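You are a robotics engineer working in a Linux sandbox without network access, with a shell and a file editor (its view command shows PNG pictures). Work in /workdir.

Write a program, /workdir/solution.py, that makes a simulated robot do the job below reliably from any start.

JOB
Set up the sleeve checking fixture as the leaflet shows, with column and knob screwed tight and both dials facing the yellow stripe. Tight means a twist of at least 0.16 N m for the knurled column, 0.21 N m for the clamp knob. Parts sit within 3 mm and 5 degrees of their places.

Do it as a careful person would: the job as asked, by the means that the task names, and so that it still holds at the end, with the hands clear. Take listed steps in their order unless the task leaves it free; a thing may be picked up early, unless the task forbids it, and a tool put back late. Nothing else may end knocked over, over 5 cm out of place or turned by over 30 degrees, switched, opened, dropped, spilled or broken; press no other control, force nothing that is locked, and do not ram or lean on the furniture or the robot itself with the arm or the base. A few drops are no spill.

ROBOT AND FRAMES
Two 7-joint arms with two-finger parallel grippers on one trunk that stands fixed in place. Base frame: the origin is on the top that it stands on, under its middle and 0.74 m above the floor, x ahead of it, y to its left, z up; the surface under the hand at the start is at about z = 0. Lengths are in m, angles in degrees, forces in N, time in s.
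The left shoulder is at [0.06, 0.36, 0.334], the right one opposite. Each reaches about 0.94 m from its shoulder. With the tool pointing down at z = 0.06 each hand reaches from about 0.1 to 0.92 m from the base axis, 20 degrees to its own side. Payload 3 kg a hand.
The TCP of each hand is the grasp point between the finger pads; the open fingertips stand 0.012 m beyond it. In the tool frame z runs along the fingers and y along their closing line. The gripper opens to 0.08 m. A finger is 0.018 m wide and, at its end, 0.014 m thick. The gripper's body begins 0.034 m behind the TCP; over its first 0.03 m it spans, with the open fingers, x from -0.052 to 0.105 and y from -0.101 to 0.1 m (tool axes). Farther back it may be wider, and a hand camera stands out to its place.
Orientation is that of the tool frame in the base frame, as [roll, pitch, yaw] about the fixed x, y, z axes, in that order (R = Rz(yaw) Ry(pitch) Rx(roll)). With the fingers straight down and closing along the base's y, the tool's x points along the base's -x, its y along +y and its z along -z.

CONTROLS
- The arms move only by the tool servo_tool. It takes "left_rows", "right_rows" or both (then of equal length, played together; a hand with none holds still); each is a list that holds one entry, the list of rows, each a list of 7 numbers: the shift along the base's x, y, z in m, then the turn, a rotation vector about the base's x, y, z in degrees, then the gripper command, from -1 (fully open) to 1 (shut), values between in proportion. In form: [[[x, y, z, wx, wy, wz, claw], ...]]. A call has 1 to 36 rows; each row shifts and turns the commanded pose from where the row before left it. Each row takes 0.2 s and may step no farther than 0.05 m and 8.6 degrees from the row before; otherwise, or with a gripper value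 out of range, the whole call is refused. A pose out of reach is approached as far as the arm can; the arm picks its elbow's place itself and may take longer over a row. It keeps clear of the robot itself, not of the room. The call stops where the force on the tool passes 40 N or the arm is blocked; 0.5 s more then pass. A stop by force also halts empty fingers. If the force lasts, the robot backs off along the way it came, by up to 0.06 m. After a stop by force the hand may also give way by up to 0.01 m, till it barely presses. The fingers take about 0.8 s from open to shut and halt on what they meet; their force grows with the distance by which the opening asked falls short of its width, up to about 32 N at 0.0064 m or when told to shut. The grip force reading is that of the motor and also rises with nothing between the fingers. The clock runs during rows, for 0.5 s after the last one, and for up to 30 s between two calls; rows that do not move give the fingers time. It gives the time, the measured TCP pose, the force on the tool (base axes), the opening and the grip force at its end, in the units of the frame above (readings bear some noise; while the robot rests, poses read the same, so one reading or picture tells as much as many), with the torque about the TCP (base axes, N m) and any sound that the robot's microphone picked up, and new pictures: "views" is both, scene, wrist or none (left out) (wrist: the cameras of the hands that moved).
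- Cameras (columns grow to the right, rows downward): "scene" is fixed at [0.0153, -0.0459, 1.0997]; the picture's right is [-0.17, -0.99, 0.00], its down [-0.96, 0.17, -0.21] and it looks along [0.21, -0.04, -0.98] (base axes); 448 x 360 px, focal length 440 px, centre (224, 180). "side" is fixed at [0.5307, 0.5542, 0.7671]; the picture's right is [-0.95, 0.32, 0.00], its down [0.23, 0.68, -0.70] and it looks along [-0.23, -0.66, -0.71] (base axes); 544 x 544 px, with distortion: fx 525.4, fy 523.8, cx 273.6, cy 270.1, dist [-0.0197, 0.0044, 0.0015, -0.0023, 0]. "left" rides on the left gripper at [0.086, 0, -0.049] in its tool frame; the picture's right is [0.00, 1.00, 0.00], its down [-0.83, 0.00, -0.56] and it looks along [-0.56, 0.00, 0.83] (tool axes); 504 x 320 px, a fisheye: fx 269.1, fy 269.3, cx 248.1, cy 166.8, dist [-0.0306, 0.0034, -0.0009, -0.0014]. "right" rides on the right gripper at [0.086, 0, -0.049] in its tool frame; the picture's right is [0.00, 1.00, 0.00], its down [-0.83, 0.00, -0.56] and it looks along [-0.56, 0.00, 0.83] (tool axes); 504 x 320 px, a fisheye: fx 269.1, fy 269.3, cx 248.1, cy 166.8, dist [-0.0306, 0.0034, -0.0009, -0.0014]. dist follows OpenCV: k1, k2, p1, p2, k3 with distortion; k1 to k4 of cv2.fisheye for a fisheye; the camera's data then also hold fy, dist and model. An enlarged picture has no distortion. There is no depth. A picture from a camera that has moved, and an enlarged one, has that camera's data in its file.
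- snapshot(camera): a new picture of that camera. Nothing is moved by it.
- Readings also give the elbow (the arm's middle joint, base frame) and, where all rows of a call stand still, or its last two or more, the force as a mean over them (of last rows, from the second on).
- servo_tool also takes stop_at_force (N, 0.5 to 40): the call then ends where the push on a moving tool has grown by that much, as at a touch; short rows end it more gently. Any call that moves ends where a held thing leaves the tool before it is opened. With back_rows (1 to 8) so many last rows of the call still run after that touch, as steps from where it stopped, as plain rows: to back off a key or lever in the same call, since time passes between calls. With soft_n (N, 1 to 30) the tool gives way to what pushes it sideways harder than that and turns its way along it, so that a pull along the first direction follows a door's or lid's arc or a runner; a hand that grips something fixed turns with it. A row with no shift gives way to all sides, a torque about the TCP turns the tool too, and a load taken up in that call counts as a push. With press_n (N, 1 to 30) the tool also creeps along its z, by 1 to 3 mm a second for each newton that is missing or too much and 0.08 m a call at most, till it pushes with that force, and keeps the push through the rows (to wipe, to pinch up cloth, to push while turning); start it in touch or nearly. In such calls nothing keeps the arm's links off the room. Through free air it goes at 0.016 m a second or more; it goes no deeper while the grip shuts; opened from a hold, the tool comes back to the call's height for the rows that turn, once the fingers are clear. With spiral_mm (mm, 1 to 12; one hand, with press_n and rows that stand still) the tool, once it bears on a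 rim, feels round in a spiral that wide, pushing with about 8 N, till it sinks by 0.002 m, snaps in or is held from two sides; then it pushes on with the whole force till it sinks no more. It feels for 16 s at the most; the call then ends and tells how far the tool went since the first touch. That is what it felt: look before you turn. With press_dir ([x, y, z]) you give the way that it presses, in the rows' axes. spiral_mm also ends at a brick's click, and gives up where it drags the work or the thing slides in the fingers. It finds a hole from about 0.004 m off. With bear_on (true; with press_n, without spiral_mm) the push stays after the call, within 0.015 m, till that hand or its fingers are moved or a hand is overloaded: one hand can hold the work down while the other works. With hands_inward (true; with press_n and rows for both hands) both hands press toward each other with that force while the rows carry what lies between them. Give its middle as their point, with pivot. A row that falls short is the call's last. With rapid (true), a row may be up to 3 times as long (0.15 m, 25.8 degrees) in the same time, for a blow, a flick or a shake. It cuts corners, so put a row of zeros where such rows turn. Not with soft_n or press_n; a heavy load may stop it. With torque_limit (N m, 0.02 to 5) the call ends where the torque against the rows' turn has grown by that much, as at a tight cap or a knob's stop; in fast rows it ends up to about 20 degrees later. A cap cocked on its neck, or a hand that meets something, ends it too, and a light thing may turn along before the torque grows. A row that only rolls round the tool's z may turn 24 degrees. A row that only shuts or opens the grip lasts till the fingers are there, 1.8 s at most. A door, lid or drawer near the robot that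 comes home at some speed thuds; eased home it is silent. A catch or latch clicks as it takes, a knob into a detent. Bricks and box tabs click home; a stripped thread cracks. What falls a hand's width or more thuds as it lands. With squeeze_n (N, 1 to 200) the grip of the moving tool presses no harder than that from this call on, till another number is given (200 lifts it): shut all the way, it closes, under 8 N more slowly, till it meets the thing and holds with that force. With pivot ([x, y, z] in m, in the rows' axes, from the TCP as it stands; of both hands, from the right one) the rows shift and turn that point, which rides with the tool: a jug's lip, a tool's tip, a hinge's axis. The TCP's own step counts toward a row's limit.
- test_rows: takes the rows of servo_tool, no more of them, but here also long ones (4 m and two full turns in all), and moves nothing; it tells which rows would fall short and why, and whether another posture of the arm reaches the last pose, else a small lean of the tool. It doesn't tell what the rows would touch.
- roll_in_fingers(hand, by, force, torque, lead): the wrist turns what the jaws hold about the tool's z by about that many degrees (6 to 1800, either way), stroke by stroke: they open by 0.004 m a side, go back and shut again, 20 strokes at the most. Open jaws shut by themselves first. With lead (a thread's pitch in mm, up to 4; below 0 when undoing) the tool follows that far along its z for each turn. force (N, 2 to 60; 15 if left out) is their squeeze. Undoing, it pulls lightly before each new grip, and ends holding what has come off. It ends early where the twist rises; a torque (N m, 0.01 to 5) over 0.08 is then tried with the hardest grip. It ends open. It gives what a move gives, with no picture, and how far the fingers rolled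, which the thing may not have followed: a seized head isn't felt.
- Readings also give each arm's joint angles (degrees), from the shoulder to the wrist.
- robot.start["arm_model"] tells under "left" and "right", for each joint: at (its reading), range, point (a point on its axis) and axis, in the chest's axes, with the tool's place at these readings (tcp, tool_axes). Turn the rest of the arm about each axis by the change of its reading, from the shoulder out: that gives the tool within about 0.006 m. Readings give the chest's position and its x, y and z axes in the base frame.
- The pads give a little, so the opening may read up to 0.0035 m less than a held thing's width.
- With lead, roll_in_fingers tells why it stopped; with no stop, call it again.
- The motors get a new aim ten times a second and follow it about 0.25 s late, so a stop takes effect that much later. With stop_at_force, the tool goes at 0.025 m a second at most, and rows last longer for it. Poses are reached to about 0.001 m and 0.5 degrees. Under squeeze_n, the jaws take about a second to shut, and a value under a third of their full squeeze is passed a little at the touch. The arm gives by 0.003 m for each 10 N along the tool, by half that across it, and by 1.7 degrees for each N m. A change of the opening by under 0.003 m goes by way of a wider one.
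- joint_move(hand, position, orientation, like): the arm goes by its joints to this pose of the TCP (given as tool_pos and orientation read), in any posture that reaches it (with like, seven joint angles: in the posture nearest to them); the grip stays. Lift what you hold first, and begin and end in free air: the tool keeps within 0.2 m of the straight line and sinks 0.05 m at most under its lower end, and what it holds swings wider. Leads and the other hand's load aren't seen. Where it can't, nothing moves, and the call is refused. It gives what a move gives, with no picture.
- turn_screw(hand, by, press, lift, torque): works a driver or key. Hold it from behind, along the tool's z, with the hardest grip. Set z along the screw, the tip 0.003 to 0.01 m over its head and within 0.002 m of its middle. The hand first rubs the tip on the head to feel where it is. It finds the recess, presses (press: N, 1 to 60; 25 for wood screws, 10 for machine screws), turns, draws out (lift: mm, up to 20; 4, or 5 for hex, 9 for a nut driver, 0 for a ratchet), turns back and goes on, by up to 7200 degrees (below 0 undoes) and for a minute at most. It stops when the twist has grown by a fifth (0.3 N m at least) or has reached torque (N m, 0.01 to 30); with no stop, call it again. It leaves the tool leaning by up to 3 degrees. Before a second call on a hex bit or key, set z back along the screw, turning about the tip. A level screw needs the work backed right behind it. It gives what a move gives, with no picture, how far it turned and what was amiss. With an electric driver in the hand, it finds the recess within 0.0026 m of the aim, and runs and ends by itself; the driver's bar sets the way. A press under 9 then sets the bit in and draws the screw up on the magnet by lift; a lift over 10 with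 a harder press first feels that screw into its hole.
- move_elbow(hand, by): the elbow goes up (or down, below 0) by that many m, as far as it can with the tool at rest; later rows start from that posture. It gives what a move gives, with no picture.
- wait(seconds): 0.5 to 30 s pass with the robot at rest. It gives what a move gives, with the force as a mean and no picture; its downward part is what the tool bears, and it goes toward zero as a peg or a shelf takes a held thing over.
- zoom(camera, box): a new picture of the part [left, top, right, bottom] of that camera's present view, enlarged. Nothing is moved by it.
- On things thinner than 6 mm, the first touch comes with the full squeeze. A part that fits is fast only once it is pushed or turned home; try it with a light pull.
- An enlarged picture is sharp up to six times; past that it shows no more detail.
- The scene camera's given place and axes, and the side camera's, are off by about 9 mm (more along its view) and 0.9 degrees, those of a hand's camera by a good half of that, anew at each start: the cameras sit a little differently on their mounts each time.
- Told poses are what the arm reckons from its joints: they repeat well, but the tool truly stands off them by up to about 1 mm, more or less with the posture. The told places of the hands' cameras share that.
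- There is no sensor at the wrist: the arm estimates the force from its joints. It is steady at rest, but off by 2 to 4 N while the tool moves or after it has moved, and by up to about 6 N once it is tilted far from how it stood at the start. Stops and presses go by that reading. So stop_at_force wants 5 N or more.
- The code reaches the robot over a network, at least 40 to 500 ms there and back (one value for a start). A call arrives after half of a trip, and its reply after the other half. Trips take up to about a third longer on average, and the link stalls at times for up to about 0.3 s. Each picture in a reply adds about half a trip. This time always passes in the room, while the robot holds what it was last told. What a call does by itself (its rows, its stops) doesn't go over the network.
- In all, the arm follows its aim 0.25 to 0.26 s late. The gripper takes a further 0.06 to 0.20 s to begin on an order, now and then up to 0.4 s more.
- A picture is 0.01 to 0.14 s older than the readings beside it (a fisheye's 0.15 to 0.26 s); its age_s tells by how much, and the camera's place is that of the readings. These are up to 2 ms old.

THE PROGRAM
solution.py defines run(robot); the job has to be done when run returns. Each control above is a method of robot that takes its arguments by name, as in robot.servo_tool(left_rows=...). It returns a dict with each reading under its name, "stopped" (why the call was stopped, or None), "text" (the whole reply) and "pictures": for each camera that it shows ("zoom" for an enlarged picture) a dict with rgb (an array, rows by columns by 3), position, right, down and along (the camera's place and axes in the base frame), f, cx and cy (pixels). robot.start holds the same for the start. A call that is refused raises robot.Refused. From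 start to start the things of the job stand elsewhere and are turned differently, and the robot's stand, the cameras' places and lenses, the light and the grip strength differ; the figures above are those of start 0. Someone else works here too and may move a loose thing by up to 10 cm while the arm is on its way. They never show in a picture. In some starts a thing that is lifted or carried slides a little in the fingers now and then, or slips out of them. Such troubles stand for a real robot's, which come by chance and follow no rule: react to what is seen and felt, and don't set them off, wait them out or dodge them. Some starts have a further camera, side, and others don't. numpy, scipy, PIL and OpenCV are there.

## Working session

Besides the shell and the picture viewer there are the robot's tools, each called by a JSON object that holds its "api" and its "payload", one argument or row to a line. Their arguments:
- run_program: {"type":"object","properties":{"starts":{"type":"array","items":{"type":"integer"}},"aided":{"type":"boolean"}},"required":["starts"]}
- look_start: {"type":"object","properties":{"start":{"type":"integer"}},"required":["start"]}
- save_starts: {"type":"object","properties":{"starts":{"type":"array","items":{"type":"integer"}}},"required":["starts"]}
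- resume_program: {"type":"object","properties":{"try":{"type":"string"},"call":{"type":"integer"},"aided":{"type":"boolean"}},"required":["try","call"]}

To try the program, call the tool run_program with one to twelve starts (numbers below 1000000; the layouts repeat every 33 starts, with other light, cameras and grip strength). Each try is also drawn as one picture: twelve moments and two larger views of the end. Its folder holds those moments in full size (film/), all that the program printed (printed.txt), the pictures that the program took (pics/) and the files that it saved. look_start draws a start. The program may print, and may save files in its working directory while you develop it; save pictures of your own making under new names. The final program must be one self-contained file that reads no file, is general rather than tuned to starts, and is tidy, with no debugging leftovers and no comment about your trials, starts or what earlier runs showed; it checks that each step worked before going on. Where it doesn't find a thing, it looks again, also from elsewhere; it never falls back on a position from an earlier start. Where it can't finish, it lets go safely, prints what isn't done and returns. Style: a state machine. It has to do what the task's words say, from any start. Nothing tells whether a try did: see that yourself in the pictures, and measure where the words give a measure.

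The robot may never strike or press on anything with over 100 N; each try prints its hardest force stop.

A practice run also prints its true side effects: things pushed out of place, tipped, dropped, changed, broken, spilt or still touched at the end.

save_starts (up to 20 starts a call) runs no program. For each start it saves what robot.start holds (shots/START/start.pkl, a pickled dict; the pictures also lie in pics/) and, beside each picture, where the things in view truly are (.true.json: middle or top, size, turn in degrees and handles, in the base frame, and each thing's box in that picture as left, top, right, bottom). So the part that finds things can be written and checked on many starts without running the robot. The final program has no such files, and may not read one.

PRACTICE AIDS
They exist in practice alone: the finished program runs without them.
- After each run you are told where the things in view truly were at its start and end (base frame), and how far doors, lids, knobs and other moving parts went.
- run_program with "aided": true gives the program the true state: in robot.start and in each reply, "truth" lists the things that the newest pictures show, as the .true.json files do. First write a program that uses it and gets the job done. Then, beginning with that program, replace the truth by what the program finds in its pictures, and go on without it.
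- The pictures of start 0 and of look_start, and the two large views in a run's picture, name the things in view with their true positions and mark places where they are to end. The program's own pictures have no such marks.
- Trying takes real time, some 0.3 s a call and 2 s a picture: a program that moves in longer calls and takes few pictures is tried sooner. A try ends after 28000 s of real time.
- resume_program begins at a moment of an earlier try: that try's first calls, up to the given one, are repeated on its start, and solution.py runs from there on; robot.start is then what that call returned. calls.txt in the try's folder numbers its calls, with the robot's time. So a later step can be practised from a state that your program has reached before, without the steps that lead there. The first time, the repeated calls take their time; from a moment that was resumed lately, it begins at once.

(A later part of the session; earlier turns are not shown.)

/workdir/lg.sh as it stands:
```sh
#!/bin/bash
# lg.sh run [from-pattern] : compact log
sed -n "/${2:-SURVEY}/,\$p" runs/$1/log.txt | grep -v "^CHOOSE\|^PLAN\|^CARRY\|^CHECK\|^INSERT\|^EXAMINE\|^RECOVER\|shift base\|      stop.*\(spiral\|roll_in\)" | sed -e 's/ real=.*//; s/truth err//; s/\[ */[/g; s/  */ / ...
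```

{"api": "run_program", "payload": {
  "starts": [32,65],
  "aided": true
}}

```text
start 32: the program ran to its end; ended at 2217 s after 1123 calls; force stops 0; side effects: none; picture: runs/037_start32/film.png
truly, at the start (base frame, m): rest button middle [0.208, 0.295, 0.007], turned -89.0 degrees; rest button middle [0.2, 0.152, 0.012], turned 104.0 degrees; rest button middle [0.166, -0.017, 0.012], turned 131.0 degrees; centring spigot middle [0.36, 0.374, 0.017], turned 168.0 degrees; guide pillar middle [0.331, 0.29, 0.05], turned -90.0 degrees; master sleeve middle [0.415, -0.164, 0.018], turned -38.0 degrees; gauge bridge middle [0.378, -0.497, 0.006], turned -18.0 degrees; thick washer middle [0.462, -0.317, 0.012], turned -7.0 degrees; stem bush middle [0.456, 0.174, 0.01], turned 6.0 degrees; dial gauge middle [0.18, -0.441, 0.016], turned -78.0 degrees; stem bush middle [0.433, -0.013, 0.01], turned 98.0 degrees; dial gauge middle [0.275, -0.242, 0.025], turned 115.0 degrees; knurled column middle [0.211, 0.023, 0.045], turned 106.0 degrees; clamp knob middle [0.173, -0.359, 0.01], turned 38.0 degrees; fixture leaflet middle [0.603, -0.052, 0.133], turned -91.0 degrees; gauge parts board middle [0.345, -0.325, 0.024], turned -90.0 degrees
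truly, at the end (base frame, m): rest button middle [0.208, 0.295, 0.007], turned -89.0 degrees; rest button middle [0.2, 0.152, 0.012], turned 104.0 degrees; rest button middle [0.166, -0.017, 0.012], turned 131.0 degrees; centring spigot middle [0.36, 0.374, 0.017], turned 168.0 degrees; guide pillar middle [0.331, 0.29, 0.05], turned -90.0 degrees; master sleeve middle [0.415, -0.164, 0.018], turned -38.0 degrees; gauge bridge middle [0.378, -0.497, 0.006], turned -18.0 degrees; thick washer middle [0.462, -0.317, 0.012], turned -7.0 degrees; stem bush middle [0.456, 0.174, 0.01], turned 6.0 degrees; dial gauge middle [0.544, -0.481, 0.016], turned 27.0 degrees; stem bush middle [0.433, -0.013, 0.01], turned 98.0 degrees; dial gauge middle [0.541, 0.422, 0.009], turned -15.0 degrees; knurled column middle [0.211, 0.023, 0.045], turned 106.0 degrees; clamp knob middle [0.173, -0.359, 0.01], turned 38.0 degrees
Not done: knob, bush, bush, dial, dial (the knob could not be put in its place).

start 65: the program ran to its end; ended at 1734 s after 1041 calls; force stops 0; side effects: none; picture: runs/037_start65/film.png
truly, at the start (base frame, m): rest button middle [0.208, 0.295, 0.007], turned -89.0 degrees; rest button middle [0.2, 0.152, 0.012], turned 104.0 degrees; rest button middle [0.166, -0.017, 0.012], turned 131.0 degrees; centring spigot middle [0.36, 0.374, 0.017], turned 168.0 degrees; guide pillar middle [0.331, 0.29, 0.05], turned -90.0 degrees; master sleeve middle [0.415, -0.164, 0.018], turned -38.0 degrees; gauge bridge middle [0.378, -0.497, 0.006], turned -18.0 degrees; thick washer middle [0.462, -0.317, 0.012], turned -7.0 degrees; stem bush middle [0.456, 0.174, 0.01], turned 6.0 degrees; dial gauge middle [0.18, -0.441, 0.016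], turned -78.0 degrees; stem bush middle [0.433, -0.013, 0.01], turned 98.0 degrees; dial gauge middle [0.275, -0.242, 0.025], turned 115.0 degrees; knurled column middle [0.211, 0.023, 0.045], turned 106.0 degrees; clamp knob middle [0.173, -0.359, 0.01], turned 38.0 degrees; fixture leaflet middle [0.603, -0.052, 0.133], turned -91.0 degrees; gauge parts board middle [0.345, -0.325, 0.024], turned -90.0 degrees
truly, at the end (base frame, m): rest button middle [0.208, 0.295, 0.007], turned -89.0 degrees; rest button middle [0.2, 0.152, 0.012], turned 104.0 degrees; rest button middle [0.166, -0.017, 0.012], turned 131.0 degrees; centring spigot middle [0.36, 0.374, 0.017], turned 168.0 degrees; guide pillar middle [0.331, 0.29, 0.05], turned -90.0 degrees; master sleeve middle [0.415, -0.164, 0.018], turned -38.0 degrees; gauge bridge middle [0.378, -0.497, 0.006], turned -18.0 degrees; thick washer middle [0.462, -0.317, 0.012], turned -7.0 degrees; stem bush middle [0.456, 0.174, 0.01], turned 6.0 degrees; dial gauge middle [0.539, -0.497, 0.016], turned 131.0 degrees; stem bush middle [0.433, -0.013, 0.01], turned 98.0 degrees; dial gauge middle [0.52, 0.44, 0.009], turned -15.0 degrees; knurled column middle [0.211, 0.023, 0.045], turned 106.0 degrees; clamp knob middle [0.173, -0.359, 0.01], turned 38.0 degrees
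Not done: knob, bush, bush, dial, dial (the knob could not be put in its place).
```

```bash
cd /workdir && for k in 32 65; do ./lg.sh 037_start$k CHOOSE 190; done
```

```text
 examine knob 0.82 [0.172 -0.36 0.01 ] -> [0.1723 -0.3596 0.0102] tilt 0 [92, 93] [92, 93] False | [-0.7 -0.6 0.2] tilt 0 yaw 38.0
DRAG knob t=642
 drag right tilt 56 3.2 [0.1769 -0.3585 0.0332] [0.03 0. 0. ]
 !! DRAG the right hand was held up: None
 examine knob 0.81 [0.172 -0.36 0.01 ] -> [0.1723 -0.3597 0.0103] tilt 0 [94, 95] [94, 95] False | [-0.7 -0.7 0.3] tilt 0 yaw 38.0
 examine dial 0.63 [0.276 -0.242 0.025] -> [0.2753 -0.2424 0.0244] tilt 91 [96, 97] [96, 97] False | [0.3 -0.4 -0.6] tilt 90 yaw 115.0
TAKE dial t=701
 plan left tilt -105 cost 13.6 open 8.0 to_seat False pad [65.8 0. -10.1] leave [0.5453 0.4397 0.0163]
 shift dial [-0.2 -0.3 0.5] 0.59 98
 closed 43.3 [0. 1. 0.4]
 hold dial [0.7 0.1 -1.7] [-0. -0.5 0.3] 0.66 99 43.3 tilt 89.4 | [-0.6 -1.8 0.1] tilt 89 yaw -15.0
SET_DOWN dial t=731
 examine knob 0.82 [0.172 -0.36 0.01 ] -> [0.1723 -0.3595 0.0101] tilt 0 [100, 101] [100, 101] False | [-0.7 -0.5 0.1] tilt 0 yaw 38.0
DRAG knob t=761
 drag right tilt 56 3.1 [0.1768 -0.3583 0.0332] [0.028 0.028 0. ]
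 !! DRAG the right hand was held up: None
 examine knob 0.82 [0.172 -0.36 0.01 ] -> [0.1724 -0.3594 0.0102] tilt 0 [102, 103] [102, 103] False | [-0.6 -0.4 0.2] tilt 0 yaw 38.0
 !! PLAN there is no way to grip the knob
 examine knob 0.82 [0.172 -0.36 0.01 ] -> [0.1721 -0.3596 0.0099] tilt 0 [104, 105] [104, 105] False | [-0.9 -0.6 -0.1] tilt 0 yaw 38.0
DRAG knob t=824
 drag right tilt 56 3.2 [0.1767 -0.3584 0.0332] [0.028 0.028 0. ]
 !! DRAG the right hand was held up: None
SEARCH knob t=850
 candidate dial 0.56 [0.179 -0.445 0.011] | [-1.3 -3.7 -4.6] tilt 72 yaw -78.0
 examine dial 0.63 [0.179 -0.445 0.011] -> [0.1795 -0.4414 0.0146] tilt 71 [109, 110] [109, 110] False | [-0.5 -0.4 -1.4] tilt 72 yaw -78.0
 examine knob 0.81 [0.172 -0.36 0.01 ] -> [0.1722 -0.3596 0.0104] tilt 0 [180, 181] [180, 181] False | [-0.8 -0.6 0.4] tilt 0 yaw 38.0
 examine dial 0.63 [0.179 -0.441 0.015] -> [0.1803 -0.442 0.0159] tilt 71 [182, 183] [182, 183] False | [0.3 -1. -0.1] tilt 72 yaw -78.0
TAKE dial t=1395
 plan right tilt 0.0 cost 1.1 open 8.2 to_seat False pad [-26.1 -60.2 18.2] leave [0.5224 -0.4857 0.032 ]
 shift dial [-0.4 0.5 -0.1] 0.54 184
 closed 48.3 [0.7 2.8 -0.5]
 hold dial [-3.8 -0.2 2.8] [-8.4 -0.7 -7.5] 0.38 185 48.3 tilt 63.3 | [-1.5 1. -4.5] tilt 72 yaw 27.0
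SET_DOWN dial t=1441
 examine knob 0.82 [0.172 -0.36 0.01 ] -> [0.1722 -0.3596 0.0103] tilt 0 [186, 187] [186, 187] False | [-0.8 -0.6 0.3] tilt 0 yaw 38.0
DRAG knob t=1475
 drag right tilt 56 3.2 [0.1769 -0.3586 0.0332] [0.028 0.028 0. ]
 !! DRAG the right hand was held up: None
 examine knob 0.82 [0.172 -0.36 0.01 ] -> [0.1721 -0.3598 0.0101] tilt 0 [188, 189] [188, 189] False | [-0.9 -0.8 0.1] tilt 0 yaw 38.0
 !! PLAN there is no way to grip the knob
 examine knob 0.82 [0.172 -0.36 0.01 ] -> [0.1722 -0.3593 0.0099] tilt 0 [190, 191] [190, 191] False | [-0.8 -0.3 -0.1] tilt 0 yaw 38.0
DRAG knob t=1532
 drag right tilt 56 3.0 [0.1768 -0.3582 0.0332] [0.028 0.028 0. ]
 pressed [2.7 1. 6.6] [-0.5, 1.6, -0.8]
 dragged [31.1 29.6 6.5] [0.0, 1.1, -2.0]
 examine knob 0.82 [0.186 -0.345 0.01 ] -> [0.172 -0.3597 0.01 ] tilt 0 [192, 193] [192, 193] False | [-1. -0.7 -0. ] tilt 0 yaw 38.0
 !! PLAN there is no way to grip the knob
SEARCH knob t=1588
 examine knob 0.82 [0.172 -0.36 0.01 ] -> [0.172 -0.3597 0.0101] tilt 0 [266, 267] [266, 267] False | [-1. -0.7 0.1] tilt 0 yaw 38.0
DRAG knob t=2110
 drag right tilt 56 3.2 [0.1767 -0.3586 0.0332] [0.028 0.028 0. ]
 !! DRAG the right hand was held up: None
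 examine knob 0.83 [0.172 -0.36 0.01 ] -> [0.1722 -0.3595 0.0101] tilt 0 [268, 269] [268, 269] False | [-0.8 -0.5 0.1] tilt 0 yaw 38.0
 !! PLAN there is no way to grip the knob
 examine knob 0.82 [0.172 -0.36 0.01 ] -> [0.1724 -0.3593 0.01 ] tilt 0 [270, 271] [270, 271] False | [-0.6 -0.3 0. ] tilt 0 yaw 38.0
DRAG knob t=2175
 drag right tilt 56 3.0 [0.177 -0.3582 0.0332] [0.028 0.028 0. ]
 !! DRAG the right hand was held up: None
GIVE_UP knob t=2204
END 1199
 examine knob 0.8 [0.172 -0.359 0.01 ] -> [0.1725 -0.3588 0.01 ] tilt 0 [75, 76] [75, 76] False | [-0.5 0.2 -0. ] tilt 0 yaw 38.0
 examine dial 0.62 [0.18 -0.441 0.017] -> [0.1804 -0.4409 0.0168] tilt 71 [77, 78] [77, 78] False | [0.4 0.1 0.8] tilt 72 yaw -78.0
TAKE dial t=496
 plan right tilt 0.0 cost 0.7 open 8.9 to_seat False pad [-24.1 -59.2 19.2] leave [0.5233 -0.4869 0.0284]
 shift dial [-0.8 -0. -0. ] 0.57 79
 closed 49.1 [2. 0.5 -0.9]
 hold dial [-3.2 -0.1 2.5] [-7.9 -0.7 -9.9] 0.43 80 49.1 tilt 60.0 | [-0.9 -0.7 -3.4] tilt 72 yaw 41.0
 hold dial [-1.4 1. 0.7] [-3.6 -0.4 -5.4] 0.49 81 49.1 tilt 66.1 | [0.7 -0.4 -5.6] tilt 84 yaw 166.0
 !! CARRY the dial has shifted too far in the fingers
 hold dial [-0.9 0.3 0.1] [0.3 -0.1 -1. ] 0.58 82 49.1 tilt 65.5 | [1. 0.2 -5.6] tilt 84 yaw 166.0
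SET_DOWN dial t=550
 examine knob 0.81 [0.172 -0.359 0.01 ] -> [0.1723 -0.3589 0.0095] tilt 0 [83, 84] [83, 84] False | [-0.7 0.1 -0.5] tilt 0 yaw 38.0
 examine dial 0.62 [0.275 -0.242 0.025] -> [0.2755 -0.2418 0.0246] tilt 91 [85, 86] [85, 86] False | [0.5 0.2 -0.4] tilt 90 yaw 115.0
TAKE dial t=592
 plan left tilt -105 cost 13.6 open 8.0 to_seat False pad [65.8 0. -10.1] leave [0.5253 0.4597 0.0163]
 shift dial [-0.3 0.2 0.4] 0.61 87
 closed 43.2 [0.8 -0.6 1.5]
 hold dial [0.4 0.2 -1.4] [-0.1 -0.3 0.2] 0.65 88 43.2 tilt 89.8 | [-0.3 -0. 0.3] tilt 89 yaw -16.0
SET_DOWN dial t=618
 examine knob 0.81 [0.172 -0.359 0.01 ] -> [0.1723 -0.3588 0.0102] tilt 0 [89, 90] [89, 90] False | [-0.7 0.2 0.2] tilt 0 yaw 38.0
DRAG knob t=645
 drag right tilt 56 2.8 [0.1768 -0.3576 0.0332] [0.028 0.028 0. ]
 !! DRAG the right hand was held up: None
 examine knob 0.81 [0.172 -0.359 0.01 ] -> [0.1723 -0.3589 0.0095] tilt 0 [91, 92] [91, 92] False | [-0.7 0.1 -0.5] tilt 0 yaw 38.0
 !! PLAN there is no way to grip the knob
 examine knob 0.82 [0.172 -0.359 0.01 ] -> [0.1721 -0.3586 0.0099] tilt 0 [93, 94] [93, 94] False | [-0.9 0.4 -0.1] tilt 0 yaw 38.0
DRAG knob t=701
 drag right tilt 56 2.9 [0.1767 -0.3575 0.0332] [0.028 0.028 0. ]
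 !! DRAG the right hand was held up: None
SEARCH knob t=725
 examine knob 0.81 [0.172 -0.359 0.01 ] -> [0.1724 -0.3589 0.0098] tilt 0 [167, 168] [167, 168] False | [-0.6 0.1 -0.2] tilt 0 yaw 38.0
 !! PLAN there is no way to grip the knob
 examine knob 0.81 [0.172 -0.359 0.01 ] -> [0.1723 -0.3588 0.01 ] tilt 0 [169, 170] [169, 170] False | [-0.7 0.2 -0. ] tilt 0 yaw 38.0
DRAG knob t=1158
 drag right tilt 56 2.8 [0.1768 -0.3576 0.0332] [0.028 0.028 0. ]
 !! DRAG the right hand was held up: None
 examine knob 0.81 [0.172 -0.359 0.01 ] -> [0.1723 -0.3589 0.0097] tilt 0 [171, 172] [171, 172] False | [-0.7 0.1 -0.3] tilt 0 yaw 38.0
 !! PLAN there is no way to grip the knob
 examine knob 0.82 [0.172 -0.359 0.01 ] -> [0.172 -0.3589 0.0098] tilt 0 [173, 174] [173, 174] False | [-1. 0.1 -0.2] tilt 0 yaw 38.0
DRAG knob t=1217
 drag right tilt 56 2.9 [0.1767 -0.3577 0.0332] [0.028 0.028 0. ]
 !! DRAG the right hand was held up: None
SEARCH knob t=1241
 examine knob 0.81 [0.172 -0.359 0.01 ] -> [0.1724 -0.3588 0.0097] tilt 0 [247, 248] [247, 248] False | [-0.6 0.2 -0.3] tilt 0 yaw 38.0
 !! PLAN there is no way to grip the knob
 examine knob 0.81 [0.172 -0.359 0.01 ] -> [0.1722 -0.3588 0.0099] tilt 0 [249, 250] [249, 250] False | [-0.8 0.2 -0.1] tilt 0 yaw 38.0
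DRAG knob t=1677
 drag right tilt 56 2.8 [0.1768 -0.3576 0.0332] [0.028 0.028 0. ]
 !! DRAG the right hand was held up: None
 examine knob 0.81 [0.172 -0.359 0.01 ] -> [0.1723 -0.3588 0.0097] tilt 0 [251, 252] [251, 252] False | [-0.7 0.2 -0.3] tilt 0 yaw 38.0
 !! PLAN there is no way to grip the knob
GIVE_UP knob t=1726
END 1061
```

```bash
cd /workdir; ls; wc -l src/*.py; cat build.sh
```

```text
__pycache__
bak
build.sh
devhooks.py
devlib.py
devonly.py
dryall.sh
dv.py
ed.py
exp.py
fake.py
lg.sh
mont.py
old
pics
rep.py
runs
shots
solution.py
src
start0
t1.py
t2.py
t3.py
t4.py
t5.py
tmp
    99 src/a_head.py
   219 src/b_shapes.py
   109 src/bb_parts.py
   133 src/c_arm.py
   316 src/d_vision.py
   242 src/f_hand.py
   205 src/g_cell.py
   319 src/h_find.py
   135 src/i_survey.py
   451 src/j_plan.py
   508 src/k_job.py
  2736 total
#!/bin/bash
# build.sh dev|final
cd /workdir
if [ "$1" = final ]; then cat src/*.py | grep -v '#dev$' > solution.py; else cat src/*.py devhooks.py > solution.py; fi
python3 -m py_compile solution.py && wc -l solution.py
```

```bash
cd /workdir; cat src/k_job.py
```

```text
# ---------------------------------------------------------------- close checks

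def seen_shift(picture, thing, blockers):
    """How far off its believed place one picture shows a thing, or None if it isn't there."""
    offsets = [np.zeros(3), *(1.5 * MM * heading(degrees) for degrees in range(0, 360, 60))]
    fit = CloseFit(thing.shape, [shifted(thing.pose, offset) for offset in offsets], [picture], blockers,
              (0.5, 0.5, 0.02, 1, 1, 1.5) if thing.shape.loose else FIXED, samples=400)
    fit.guesses[:] = thing.pose
    fit.refine(2.5, 1.2, 0.5).keep(1, 3.5 * MM)
    shift = fit.middles(fit.as_seen(0))[0] - thing.middle
    log('    shift', thing.kind, (shift * 1e3).round(1), round(fit.score[0], 2), picture.n)  #dev
    return shift if fit.score[0] > FAINT_FIT else None


def seen_hold(hand, picture, blockers):
    """The held part's pose in the tool's frame as the picture shows it, or None.

    It may have slid along the pads, and a dial held by its rim may have spun. That it has pivoted between the pads,
    by a little or a lot, is believed only if that suits the picture better.
    """
    tool, believed, best = hand.tool, hand.tool @ hand.hold, (FAINT_FIT, None)
    spins, spread, frame = [0], (3, 3, 0.3, 1, 1.5), axes(tool[:3, 1], tool[:3, 0])
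    if hand.held.kind == "dial" and abs(hand.hold[1, 0]) < 0.7:
        spins, spread, frame = (-12, -6, 0, 6, 12), (3, 3, 1.5, 8, 1.5), axes(tool[:3, 1], believed[:3, 0])
    near, far = list(itertools.product((-4, 0, 4), (-3, 0, 3, 7))), list(itertools.product((-10, 0, 10), repeat=2))
    for slides, pivots, handicap in ((near, [0], 0.0), (near, (-24, -12, -5, 0, 5, 12, 24), 0.04),
                                     (far, range(0, 360, 15), 0.2)):
        if slides is far and best[1] is not None:
            break
        guesses = [tool @ pose((x * MM, 0, z * MM), turn(Y, degrees)) @ hand.hold @ about_dial(X, spin)
                   for (x, z), degrees, spin in itertools.product(slides, pivots, spins)]
        fit = CloseFit(hand.held.shape, guesses, [picture], blockers, (*spread, 15 if handicap else 1.5), frame, 80)
        fit.refine(2.5, 1.2).keep(8)
        fit.guesses[:], fit.samples = fit.poses if slides is far else believed, 400
        fit.refine(0.8, 0.4).keep(1)
        best = max(best, (fit.score[0] - handicap, inverse(tool) @ fit.as_seen(0)[0]), key=lambda option: option[0])
    hold = hand.hold if best[1] is None else best[1]  #dev
    log('    hold', hand.held.kind, ((apply(hold, hand.held.shape.middle) - apply(hand.hold, hand.held.shape.middle)) * 1e3).round(1), np.degrees(rotation_vector(hold[:3, :3] @ hand.hold[:3, :3].T)).round(1), round(best[0], 2), picture.n, round(hand.opening * 1e3, 1), 'tilt', round(angle((tool @ hold)[:3, 2], Z), 1), TRUTH(Thing(hand.held.kind, tool @ hold)))  #dev
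    return best[1]


def seen_in_seat(seat, thing, pictures, blockers):
    """The part's pose as the pictures show it in or over its seat, or None."""
    homes, yaw_spread = [seat.pose], 1
    if seat.kind == "dial":
        homes, yaw_spread = pose(seat.pose[:3, 3], upright(thing.pose)[:3, :3]) @ SPINS[::2], 15
    guesses = [raised(home, height * MM) for home in homes for height in (0, 2, 4, 6, 8, 11)]
    fit = CloseFit(thing.shape, guesses, pictures, blockers, (0.7, 0.7, 6, 2, 2, yaw_spread), samples=300)
    fit.refine(2, 1, 0.5).keep(1)
    log('    seated', seat.kind, ((fit.middles(fit.poses)[0] - apply(seat.pose, thing.shape.middle)) * 1e3).round(1), round(angle(fit.poses[0][:3, 2], Z), 1), round(fit.score[0], 2), fit.edge_scores()[1].round(2), [p.n for p in pictures], TRUTH(thing))  #dev
    return fit.poses[0] if fit.score[0] > FAINT_FIT else None


def is_home(seat, T):
    middle = SHAPES[seat.kind].middle
    return distance(apply(T, middle), apply(seat.pose, middle)) < 2.2 * MM and lean(T) < 4


def steady(picture, cell, base):
    """Corrects a picture's place so that it shows the base just where it stands."""
    shift = seen_shift(picture, base, cell.solids(but=[base]))
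    if shift is not None:
        picture.correction, picture.doubt = picture.correction - shift, 0.3 * MM


# ---------------------------------------------------------------- the job

THREAD_PITCH = 1.5
TRIES_PER_SEAT = 14
MOST_SETBACKS = 40


class State(Enum):
    SURVEY = auto()
    CHOOSE = auto()
    SEARCH = auto()
    EXAMINE = auto()
    PLAN = auto()
    DRAG = auto()
    TAKE = auto()
    CARRY = auto()
    SET_DOWN = auto()
    INSERT = auto()
    SCREW = auto()
    CHECK = auto()
    FACE_DIALS = auto()
    REVIEW = auto()
    RECOVER = auto()
    GIVE_UP = auto()
    DONE = auto()


class Job:
    """The state machine. Each state is a method that returns the next state."""

    def __init__(self, robot):
        self.robot, self.cell = robot, Cell(robot)
        self.base = self.seat = self.thing = self.move = None
        self.to_seat = False
        self.last_seen = {}
        self.setbacks = 0
        self.trouble = "too many tries failed"

    def run(self):
        state = State.SURVEY
        while state is not State.DONE:
            log(state.name, self.thing and self.thing.kind, CLOCK(self))  #dev
            try:
                state = getattr(self, state.name.lower())()
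            except (Setback, self.robot.Refused) as setback:
                self.trouble, self.setbacks = str(setback), self.setbacks + 1
                log('   !!', state.name, str(setback)[:150])  #dev
                if isinstance(setback, Slip):
                    self.cell.forget(setback.thing)
                    self.last_seen[setback.thing.kind] = setback.place
                state = State.DONE if state is State.GIVE_UP else State.RECOVER

    # ---- helpers

    def plan_seating(self, *ignoring):
        """A move of the part straight to its seat, as if these other parts were out of the way; or None."""
        cell, thing, seat = self.cell, self.thing, self.seat
        target = Site(thing.shape, seat.pose @ SPINS[::12 if seat.kind == "bridge" else 1],
                      cell.solids(but=[thing, *ignoring]) + cell.bounds(), depth=seat.depth * MM, drop=seat.drop * MM)
        families = GRIPS[thing.kind]
        if seat.twist:
            families = [[grip for grip in families[0] if abs(grip.tool[0, 3]) < 0.1 * MM]]
        return plan_move(cell, thing, taking_site(cell, thing, ignoring), target, families, ignoring)

    def neighbours(self, *places):
        """The other loose parts near these places, the nearest first."""
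        gaps = {other: min(distance(other.middle, place) for place in places) - other.shape.radius
                for other in self.cell.loose_parts() if other is not self.thing}
        return sorted((other for other in gaps if gaps[other] < 0.14), key=gaps.get)

    def turn_to(self, in_the_way):
        """Goes on with one of these parts instead, unless all have been turned to too often."""
        other = min(in_the_way, key=lambda each: each.shifts, default=None)
        if other is None or other.shifts > 2:
            return False
        other.shifts += 1
        self.thing = other
        return True

    def go_above(self, hand, path):
        """Travels to the free end of a path of tool poses, in a posture from which the arm can follow it.

        The path's other end is shunned from now on, unless the work there is done.
        """
        q, cost = stances(hand, [tool.reshape(1, 4, 4) for tool in path], self.cell.obstacles(hand, but=[self.thing]))
        hand.shunned.append(path[0].reshape(4, 4))
        if not np.isfinite(cost[0]):
            raise Setback(f"the {hand.name} arm does not reach there")
        self.cell.travel(hand, q[0])

    def withdraw(self, hand):
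        hand.slide(hovering(hand.tool, hand.carried_balls(), 0.045), stride=0.02)

    def lift(self, hand):
        """Lifts the held part, gently at first, and a little away from a stand that it touches."""
        sidesteps = 5 * MM * np.array([0 * X, *map(heading, range(0, 360, 45))])
        skin = apply(hand.tool @ hand.hold, hand.held.shape.skin)
        room = clearance(self.cell.fixed[1:], skin + sidesteps[:, None], 0, 5 * MM)
        hand.slide(shifted(hand.tool, sidesteps[room.argmax()] + 0.02 * Z), stride=0.005)
        self.withdraw(hand)

    def let_go(self, hand):
        thing, hand.held = hand.held, None
        thing.pose = hand.tool @ hand.hold
        hand.set_opening(hand.held_width + 6 * MM)
        self.withdraw(hand)

    def close_on(self, thing, move, path, squeeze=200):
        """Goes down the path and shuts the fingers on the part; False if that fails."""
        hand = move.hand
        self.go_above(hand, path)
        hand.set_opening(move.opening)
        hand.creep(backed_off(move.taking))
        picture = self.cell.picture(hand, thing.middle, thing.shape.radius + 0.015)
        shift = seen_shift(picture, thing, self.cell.solids(but=[thing]))
        if shift is not None:
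            taking = shifted(move.taking, shift * [1, 1, 0])
            hand.slide(backed_off(taking, 0.8 * STAND_OFF))
            hand.slide(taking, stop_at_force=10)
            if hand.at(taking):
                hand.set_opening(0.0, squeeze_n=squeeze)
                log('    closed', round(hand.opening * 1e3, 1), np.round(hand.reading('wrist_force'), 1))  #dev
                if hand.pinches(move.grip.width) and hand.opening < move.grip.width + (2 if self.to_seat else 6) * MM:
                    hand.shunned.pop()
                    return True
                hand.set_opening(move.opening)
            log('    missed', ((inverse(taking) @ hand.tool)[:3, 3] * 1e3).round(1))  #dev
            hand.slide(backed_off(taking), stride=0.015)
        self.withdraw(hand)
        return False

    def look_at_hold(self, hand):
        """Takes a picture of the held part and what is under it, and notes how it sits in the fingers."""
        shape = hand.held.shape
        picture = self.cell.picture(hand, apply(hand.tool @ hand.hold, shape.middle) - 0.012 * Z, shape.radius + 0.03)
        hold = seen_hold(hand, picture, self.cell.solids())
        if hold is not None:
            hand.hold = hold
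        return picture

    def confirm(self, seat, thing, least_views=1):
        """Looks at a seat from up to three sides, and notes whether the part is home in it."""
        middle, pictures = apply(seat.pose, thing.shape.middle), []
        for view in range(1, 4):
            picture = self.cell.look(middle, max(0.07, thing.shape.radius + 0.02), 0.27, (42, 54, 66), pictures, thing)
            if picture:
                steady(picture, self.cell, self.base)
                pictures.append(picture)
            if pictures and view >= least_views:
                seen = seen_in_seat(seat, thing, pictures, self.cell.solids(but=[thing]))
                if seen is not None and is_home(seat, seen):
                    return self.fill(seat, thing, seen)
        seat.filled_by, thing.fitted = None, False
        return False

    @staticmethod
    def fill(seat, thing, seen):
        thing.pose = pose(seat.pose[:3, 3], upright(seen)[:3, :3]) if seat.kind == "dial" else seat.pose
        seat.filled_by, thing.fitted = thing, True
        return True

    def on_thread(self):
        return bool(self.seat.twist and np.isfinite(self.seat.height_of(self.thing)))

    # ---- states

    def survey(self):
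        self.cell.rise()
        self.base = survey(self.cell)
        return State.CHOOSE

    def choose(self):
        """Takes up the first seat that is still empty, and a part for it."""
        self.seat = next((seat for seat in self.cell.seats if seat.filled_by is None), None)
        if self.seat is None:
            return State.FACE_DIALS
        self.seat.tries += 1
        if self.seat.tries > TRIES_PER_SEAT:
            self.trouble = f"the {self.seat.kind} could not be put in its place"
            return State.GIVE_UP
        parts = [thing for thing in self.cell.loose_parts() if thing.kind == self.seat.kind]
        if all(thing.doubtful for thing in parts) and (not parts or self.seat.tries % 5 == 1):
            return State.SEARCH
        self.thing = min(parts, key=lambda thing: (thing.doubtful, distance(thing.middle, self.seat.pose[:3, 3])
                                                   + 0.3 * thing.mishaps))
        return State.EXAMINE

    def search(self):
        search(self.cell, self.seat.kind, self.last_seen.get(self.seat.kind))
        if any(thing.kind == self.seat.kind for thing in self.cell.loose_parts()):
            return State.CHOOSE
        self.trouble = f"no {self.seat.kind} was found"
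        return State.GIVE_UP

    def examine(self):
        thing, seat, place = self.thing, self.seat, self.thing.middle
        if not examine(self.cell, thing):
            self.last_seen[thing.kind] = place
            find_parts(self.cell, list(filter(None, [overview(self.cell, place * [1, 1, 0])])), [thing.kind])
            return State.CHOOSE
        if not seat.twist and np.isfinite(seat.height_of(thing)) and is_home(seat, thing.pose):
            self.fill(seat, thing, thing.pose)
            return State.CHOOSE
        return State.PLAN

    def plan(self):
        """Plans a move to the seat; failing that, one that clears the way or gives a better grip."""
        cell, thing, seat = self.cell, self.thing, self.seat
        loose = cell.loose_parts()
        in_the_way = in_contact(thing, thing.pose, loose, (0.008, 0.02, 0.04), -2.5 * MM)
        if not in_the_way and thing.kind == seat.kind:
            in_the_way = in_contact(thing, seat.pose, loose, (0.0, 0.02, 0.04), 1 * MM)
            self.move, self.to_seat = None if in_the_way else self.plan_seating(), True
            if self.move:
                return State.TAKE
            near = self.neighbours(thing.middle, seat.pose[:3, 3])
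            if not in_the_way and near and self.plan_seating(*near):
                in_the_way = [other for other in near if self.plan_seating(other)] or near
        if self.turn_to(in_the_way):
            return State.EXAMINE
        self.move, self.to_seat = None if self.on_thread() else plan_setting_down(cell, thing), False
        if self.move:
            return State.TAKE
        thing.mishaps += 1
        for hand in cell.hands:
            hand.shunned.clear()
        self.move = None if self.on_thread() or thing.mishaps % 2 == 0 else plan_dragging(cell, thing)
        if self.move:
            return State.DRAG
        if self.turn_to(self.neighbours(thing.middle)):
            return State.EXAMINE
        raise Setback(f"there is no way to grip the {thing.kind}")

    def drag(self):
        """Draws a part that can't be gripped out into the open, with the shut fingertips on its top."""
        move, hand = self.move, self.move.hand
        way = (move.leaving - move.taking)[:3, 3]
        log('    drag', hand.name, 'tilt', round(angle(move.taking[:3, 2], -Z)), round(move.cost, 1), move.taking[:3, 3].round(4), way.round(3))  #dev
        path = dragging_path(move.taking, move.leaving)
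        self.go_above(hand, path)
        hand.set_opening(0.0)
        hand.creep(path[2])
        hand.creep(raised(move.taking, 5 * MM))
        hand.slide(raised(move.taking, -3 * MM), stride=0.002, stop_at_force=6)
        log('    pressed', ((hand.tool - move.taking)[:3, 3] * 1e3).round(1), hand.reading('wrist_force'))  #dev
        hand.slide(shifted(hand.tool, way), stride=0.004, stop_at_force=20)
        log('    dragged', ((hand.tool - move.taking)[:3, 3] * 1e3).round(1), hand.reading('wrist_force'))  #dev
        self.thing.pose = shifted(self.thing.pose, way / 2)
        self.withdraw(hand)
        return State.EXAMINE

    def take(self):
        move, thing, hand = self.move, self.thing, self.move.hand
        log('    plan', hand.name, 'tilt', move.grip.tilt, 'cost', round(move.cost, 1), 'open', round((move.opening - move.grip.width) * 500, 1), 'to_seat', self.to_seat, 'pad', (inverse(move.grip.tool)[:3, 3] * 1e3).round(1), 'leave', move.leaving[:3, 3].round(4))  #dev
        if not self.close_on(thing, move, taking_site(self.cell, thing).path(move.taking, move.grip)):
            thing.mishaps += 1
            return State.CHOOSE
        hand.hold, hand.held_width = inverse(move.grip.tool), max(move.grip.width, hand.opening)
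        if self.on_thread():
            return State.SCREW
        hand.held = thing
        self.lift(hand)
        return State.CARRY

    def carry(self):
        """Brings the part over its target, and makes sure that it can be left there as it now sits."""
        move, hand = self.move, self.move.hand
        for _ in range(2):
            grip = Grip(inverse(hand.hold), hand.held_width, 0.0, 0.0)
            self.go_above(hand, move.target.path(move.leaving, grip))
            hand.shunned.pop()
            self.look_at_hold(hand)
            move.leaving = plan_leaving(self.cell, hand, move.target)
            if move.leaving is None:
                raise Setback(f"the {self.thing.kind} has shifted too far in the fingers")
            if np.linalg.norm(rotation_vector(move.leaving[:3, :3] @ hand.tool[:3, :3].T)) < 0.2:
                break
        return State.INSERT if self.to_seat else State.SET_DOWN

    def set_down(self):
        hand, leaving = self.move.hand, self.move.leaving
        hand.shunned.append(leaving)
        hand.slide(pose(np.r_[leaving[:2, 3], hand.tool[2, 3]], leaving[:3, :3]))
        touched = hand.slide(raised(leaving, 0.015), stop_at_force=14)
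        if not hand.at(raised(leaving, 0.015), 30 * MM if touched else 4 * MM, 4):
            raise Setback(f"the {hand.name} hand was held up")
        if not touched:
            hand.slide(raised(leaving, -2.5 * MM), stride=0.002, stop_at_force=6)
        hand.shunned.pop()
        self.let_go(hand)
        return State.CHOOSE

    def line_up(self):
        """Brings the part just over its seat and looks at both; the tool's pose that then puts it home."""
        seat, hand, leaving = self.seat, self.move.hand, self.move.leaving
        seated = pose(seat.pose[:3, 3], (leaving @ hand.hold)[:3, :3])
        receiver = min(self.cell.of_kind(seat.receiver), key=lambda thing: distance(thing.middle, seated[:3, 3]))
        hand.slide(pose(np.r_[leaving[:2, 3], hand.tool[2, 3]], leaving[:3, :3]))
        hand.creep(raised(seated @ inverse(hand.hold), (seat.depth + 6) * MM))
        shift = seen_shift(self.look_at_hold(hand), receiver,
                           self.cell.solids(but=[receiver]) + hand.held.shape.placed(hand.tool @ hand.hold))
        return shifted(seated, 0 * Z if shift is None else shift * [1, 1, 0]) @ inverse(hand.hold)

    def lower(self, aim, drop):
        """Lowers the part and, where it stands on a rim, feels for the way in; True once it is in."""
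        seat, hand = self.seat, self.move.hand
        depth = seat.depth * MM
        hand.slide(raised(aim, depth + 4 * MM), stride=0.003, twist=2)
        stopped = hand.slide(raised(aim, drop if drop > MM else -1.5 * MM), stride=0.003, stop_at_force=9)
        heights = [np.inf, (hand.tool @ hand.hold)[2, 3] - seat.pose[2, 3]]
        log('    down', round(heights[-1] * 1e3, 1), 'drop', round(drop * 1e3, 1), bool(stopped), ((hand.tool - aim)[:2, 3] * 1e3).round(1), np.round(hand.reading('wrist_force'), 1))  #dev
        inside = depth - 1.5 * MM if seat.twist else max(drop + 2.5 * MM, depth / 2)
        while inside < heights[-1] < heights[-2] - 3 * MM:
            hand.play([np.zeros(6)], press_n=10, spiral_mm=4 if heights[-1] > depth - 8 * MM else 2.5,
                      press_dir=[0, 0, -1])
            log('    spiral', round(((hand.tool @ hand.hold)[2, 3] - seat.pose[2, 3]) * 1e3, 1), ((hand.tool - aim)[:2, 3] * 1e3).round(1))  #dev
            self.look_at_hold(hand)
            heights.append((hand.tool @ hand.hold)[2, 3] - seat.pose[2, 3])
        held = hand.tool @ hand.hold
        beside = distance(apply(held, (depth - heights[-1]) * Z)[:2], seat.pose[:2, 3])
        log('    beside', round(beside * 1e3, 1), round(lean(held), 1))  #dev
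        return -5 * MM < heights[-1] < inside + MM and lean(held) < 12 and beside < 8 * MM

    def insert(self):
        """Puts the part in its seat; where that fails, it is lifted for another go, and later gripped anew."""
        seat, move, hand = self.seat, self.move, self.move.hand
        drop = (move.leaving @ hand.hold)[2, 3] - seat.pose[2, 3]
        hand.shunned.append(move.leaving)
        aim = self.line_up()
        if hand.at(aim, seat.depth * MM + 0.02, 10) and self.lower(aim, drop):
            hand.shunned.pop()
            if seat.twist:
                return State.SCREW
            self.let_go(hand)
            return State.CHECK
        move.failures += 1
        if move.failures > 2:
            raise Setback(f"the {seat.kind} does not go in")
        self.lift(hand)
        return State.CARRY

    def screw(self):
        """Turns the part down two turns at a time, following it by sight, until it is home and bears the twist."""
        hand, seat, thing, grip = self.move.hand, self.seat, self.thing, self.move.grip
        thing.pose, hand.held = hand.tool @ hand.hold, None
        height, tight = thing.pose[2, 3] - seat.pose[2, 3], False
        for _ in range(8):
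            last_turns = height < 1.5 * THREAD_PITCH * MM
            reply = hand.call("roll_in_fingers", hand=hand.name, by=720, force=15, torque=1.4 * seat.twist,
                              lead=THREAD_PITCH * (0.3 if last_turns else 1))
            hand.set_opening(grip.width + 12 * MM)
            log('    roll', round(((hand.tool @ hand.hold)[2, 3] - seat.pose[2, 3]) * 1e3, 1), round(angle(hand.tool[:3, 2], -Z), 1), reply['stopped'], reply['fingers rolled'])  #dev
            picture = self.cell.picture(hand, thing.middle, thing.shape.radius + 0.03)
            seen = seen_in_seat(seat, thing, [picture], self.cell.solids(but=[thing]))
            height = max(0.0, height - 2 * THREAD_PITCH * MM if seen is None else seen[2, 3] - seat.pose[2, 3])
            thing.pose = raised(seat.pose, height)
            hand.slide(pose(thing.pose[:3, 3], upright(hand.tool @ inverse(grip.tool))[:3, :3]) @ grip.tool,
                       stride=0.003, twist=2)
            tight = last_turns and height < 2 * MM and hand.tighten() > 1.1 * seat.twist
            if tight:
                break
        self.withdraw(hand)
        if not tight:
            raise Setback(f"the {seat.kind} did not tighten")
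        return State.CHECK

    def check(self):
        self.confirm(self.seat, self.thing)
        return State.CHOOSE

    def face_dials(self):
        """Turns each dial in its bush until it is seen to face the stripe."""
        for seat in (seat for seat in self.cell.seats if seat.kind == "dial"):
            self.thing = dial = seat.filled_by
            if not self.confirm(seat, dial, 2):
                return State.CHOOSE
            log('    facing', round(angle(dial.pose[:3, 0], seat.pose[:3, 0]), 1))  #dev
            if angle(dial.pose[:3, 0], seat.pose[:3, 0]) > 2.5:
                seat.tries += 1
                if seat.tries > TRIES_PER_SEAT:
                    return State.GIVE_UP
                self.turn_dial(dial)
                return State.FACE_DIALS
        return State.REVIEW

    def turn_dial(self, dial):
        option = plan_turning(self.cell, dial, self.base.pose[:3, :3])
        if option is None:
            raise Setback("there is no way to turn the dial")
        move, path, degrees = option
        hand = move.hand
        log('    turn', hand.name, round(degrees), round(move.cost, 1))  #dev
        if self.close_on(dial, move, path, squeeze=12):
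            count = int(abs(degrees) / 6) + 1
            for done in range(0, count, 36):
                hand.play([np.r_[0, 0, 0, 0, 0, degrees / count]] * min(36, count - done))
            dial.pose = pose(dial.pose[:3, 3], upright(hand.tool @ inverse(move.grip.tool))[:3, :3])
            hand.set_opening(move.grip.width + 6 * MM)
            self.withdraw(hand)

    def review(self):
        """Makes sure that what the bridge doesn't lock in is still home, and takes the hands away."""
        for seat in self.cell.seats:
            if seat.kind in ("sleeve", "bridge", "knob") and not self.confirm(seat, seat.filled_by):
                return State.CHOOSE
        self.cell.rise()
        print("The fixture is set up.")
        return State.DONE

    def recover(self):
        """Gets the hands clear, and puts down what one of them still holds."""
        if self.setbacks > MOST_SETBACKS or (self.base is None and self.setbacks > 2):
            return State.GIVE_UP
        for hand in self.cell.hands:
            if hand.held is None and hand.asked_opening < hand.opening - 3 * MM:
                hand.set_opening(hand.opening + 8 * MM)
            if not self.cell.is_parked(hand):
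                self.withdraw(hand)
            if hand.held:
                self.thing, self.to_seat = hand.held, False
                self.thing.pose = hand.tool @ hand.hold
                for site in resting_sites(self.cell, self.thing, [hand], self.thing.pose):
                    self.move.target, self.move.leaving = site, plan_leaving(self.cell, hand, site)
                    if self.move.leaving is not None:
                        return State.CARRY
                return State.GIVE_UP
        return State.CHOOSE if self.base else State.SURVEY

    def give_up(self):
        undone = [seat.kind for seat in self.cell.seats if seat.filled_by is None]
        print(f"Not done: {', '.join(undone) or ('facing the dials' if self.base else 'anything')} ({self.trouble}).")
        for hand in self.cell.hands:
            if hand.held:
                hand.slide(raised(hand.tool, -hand.tool[2, 3]), stop_at_force=8)
                self.let_go(hand)
        self.cell.rise()
        return State.DONE


def run(robot):
    Job(robot).run()
```

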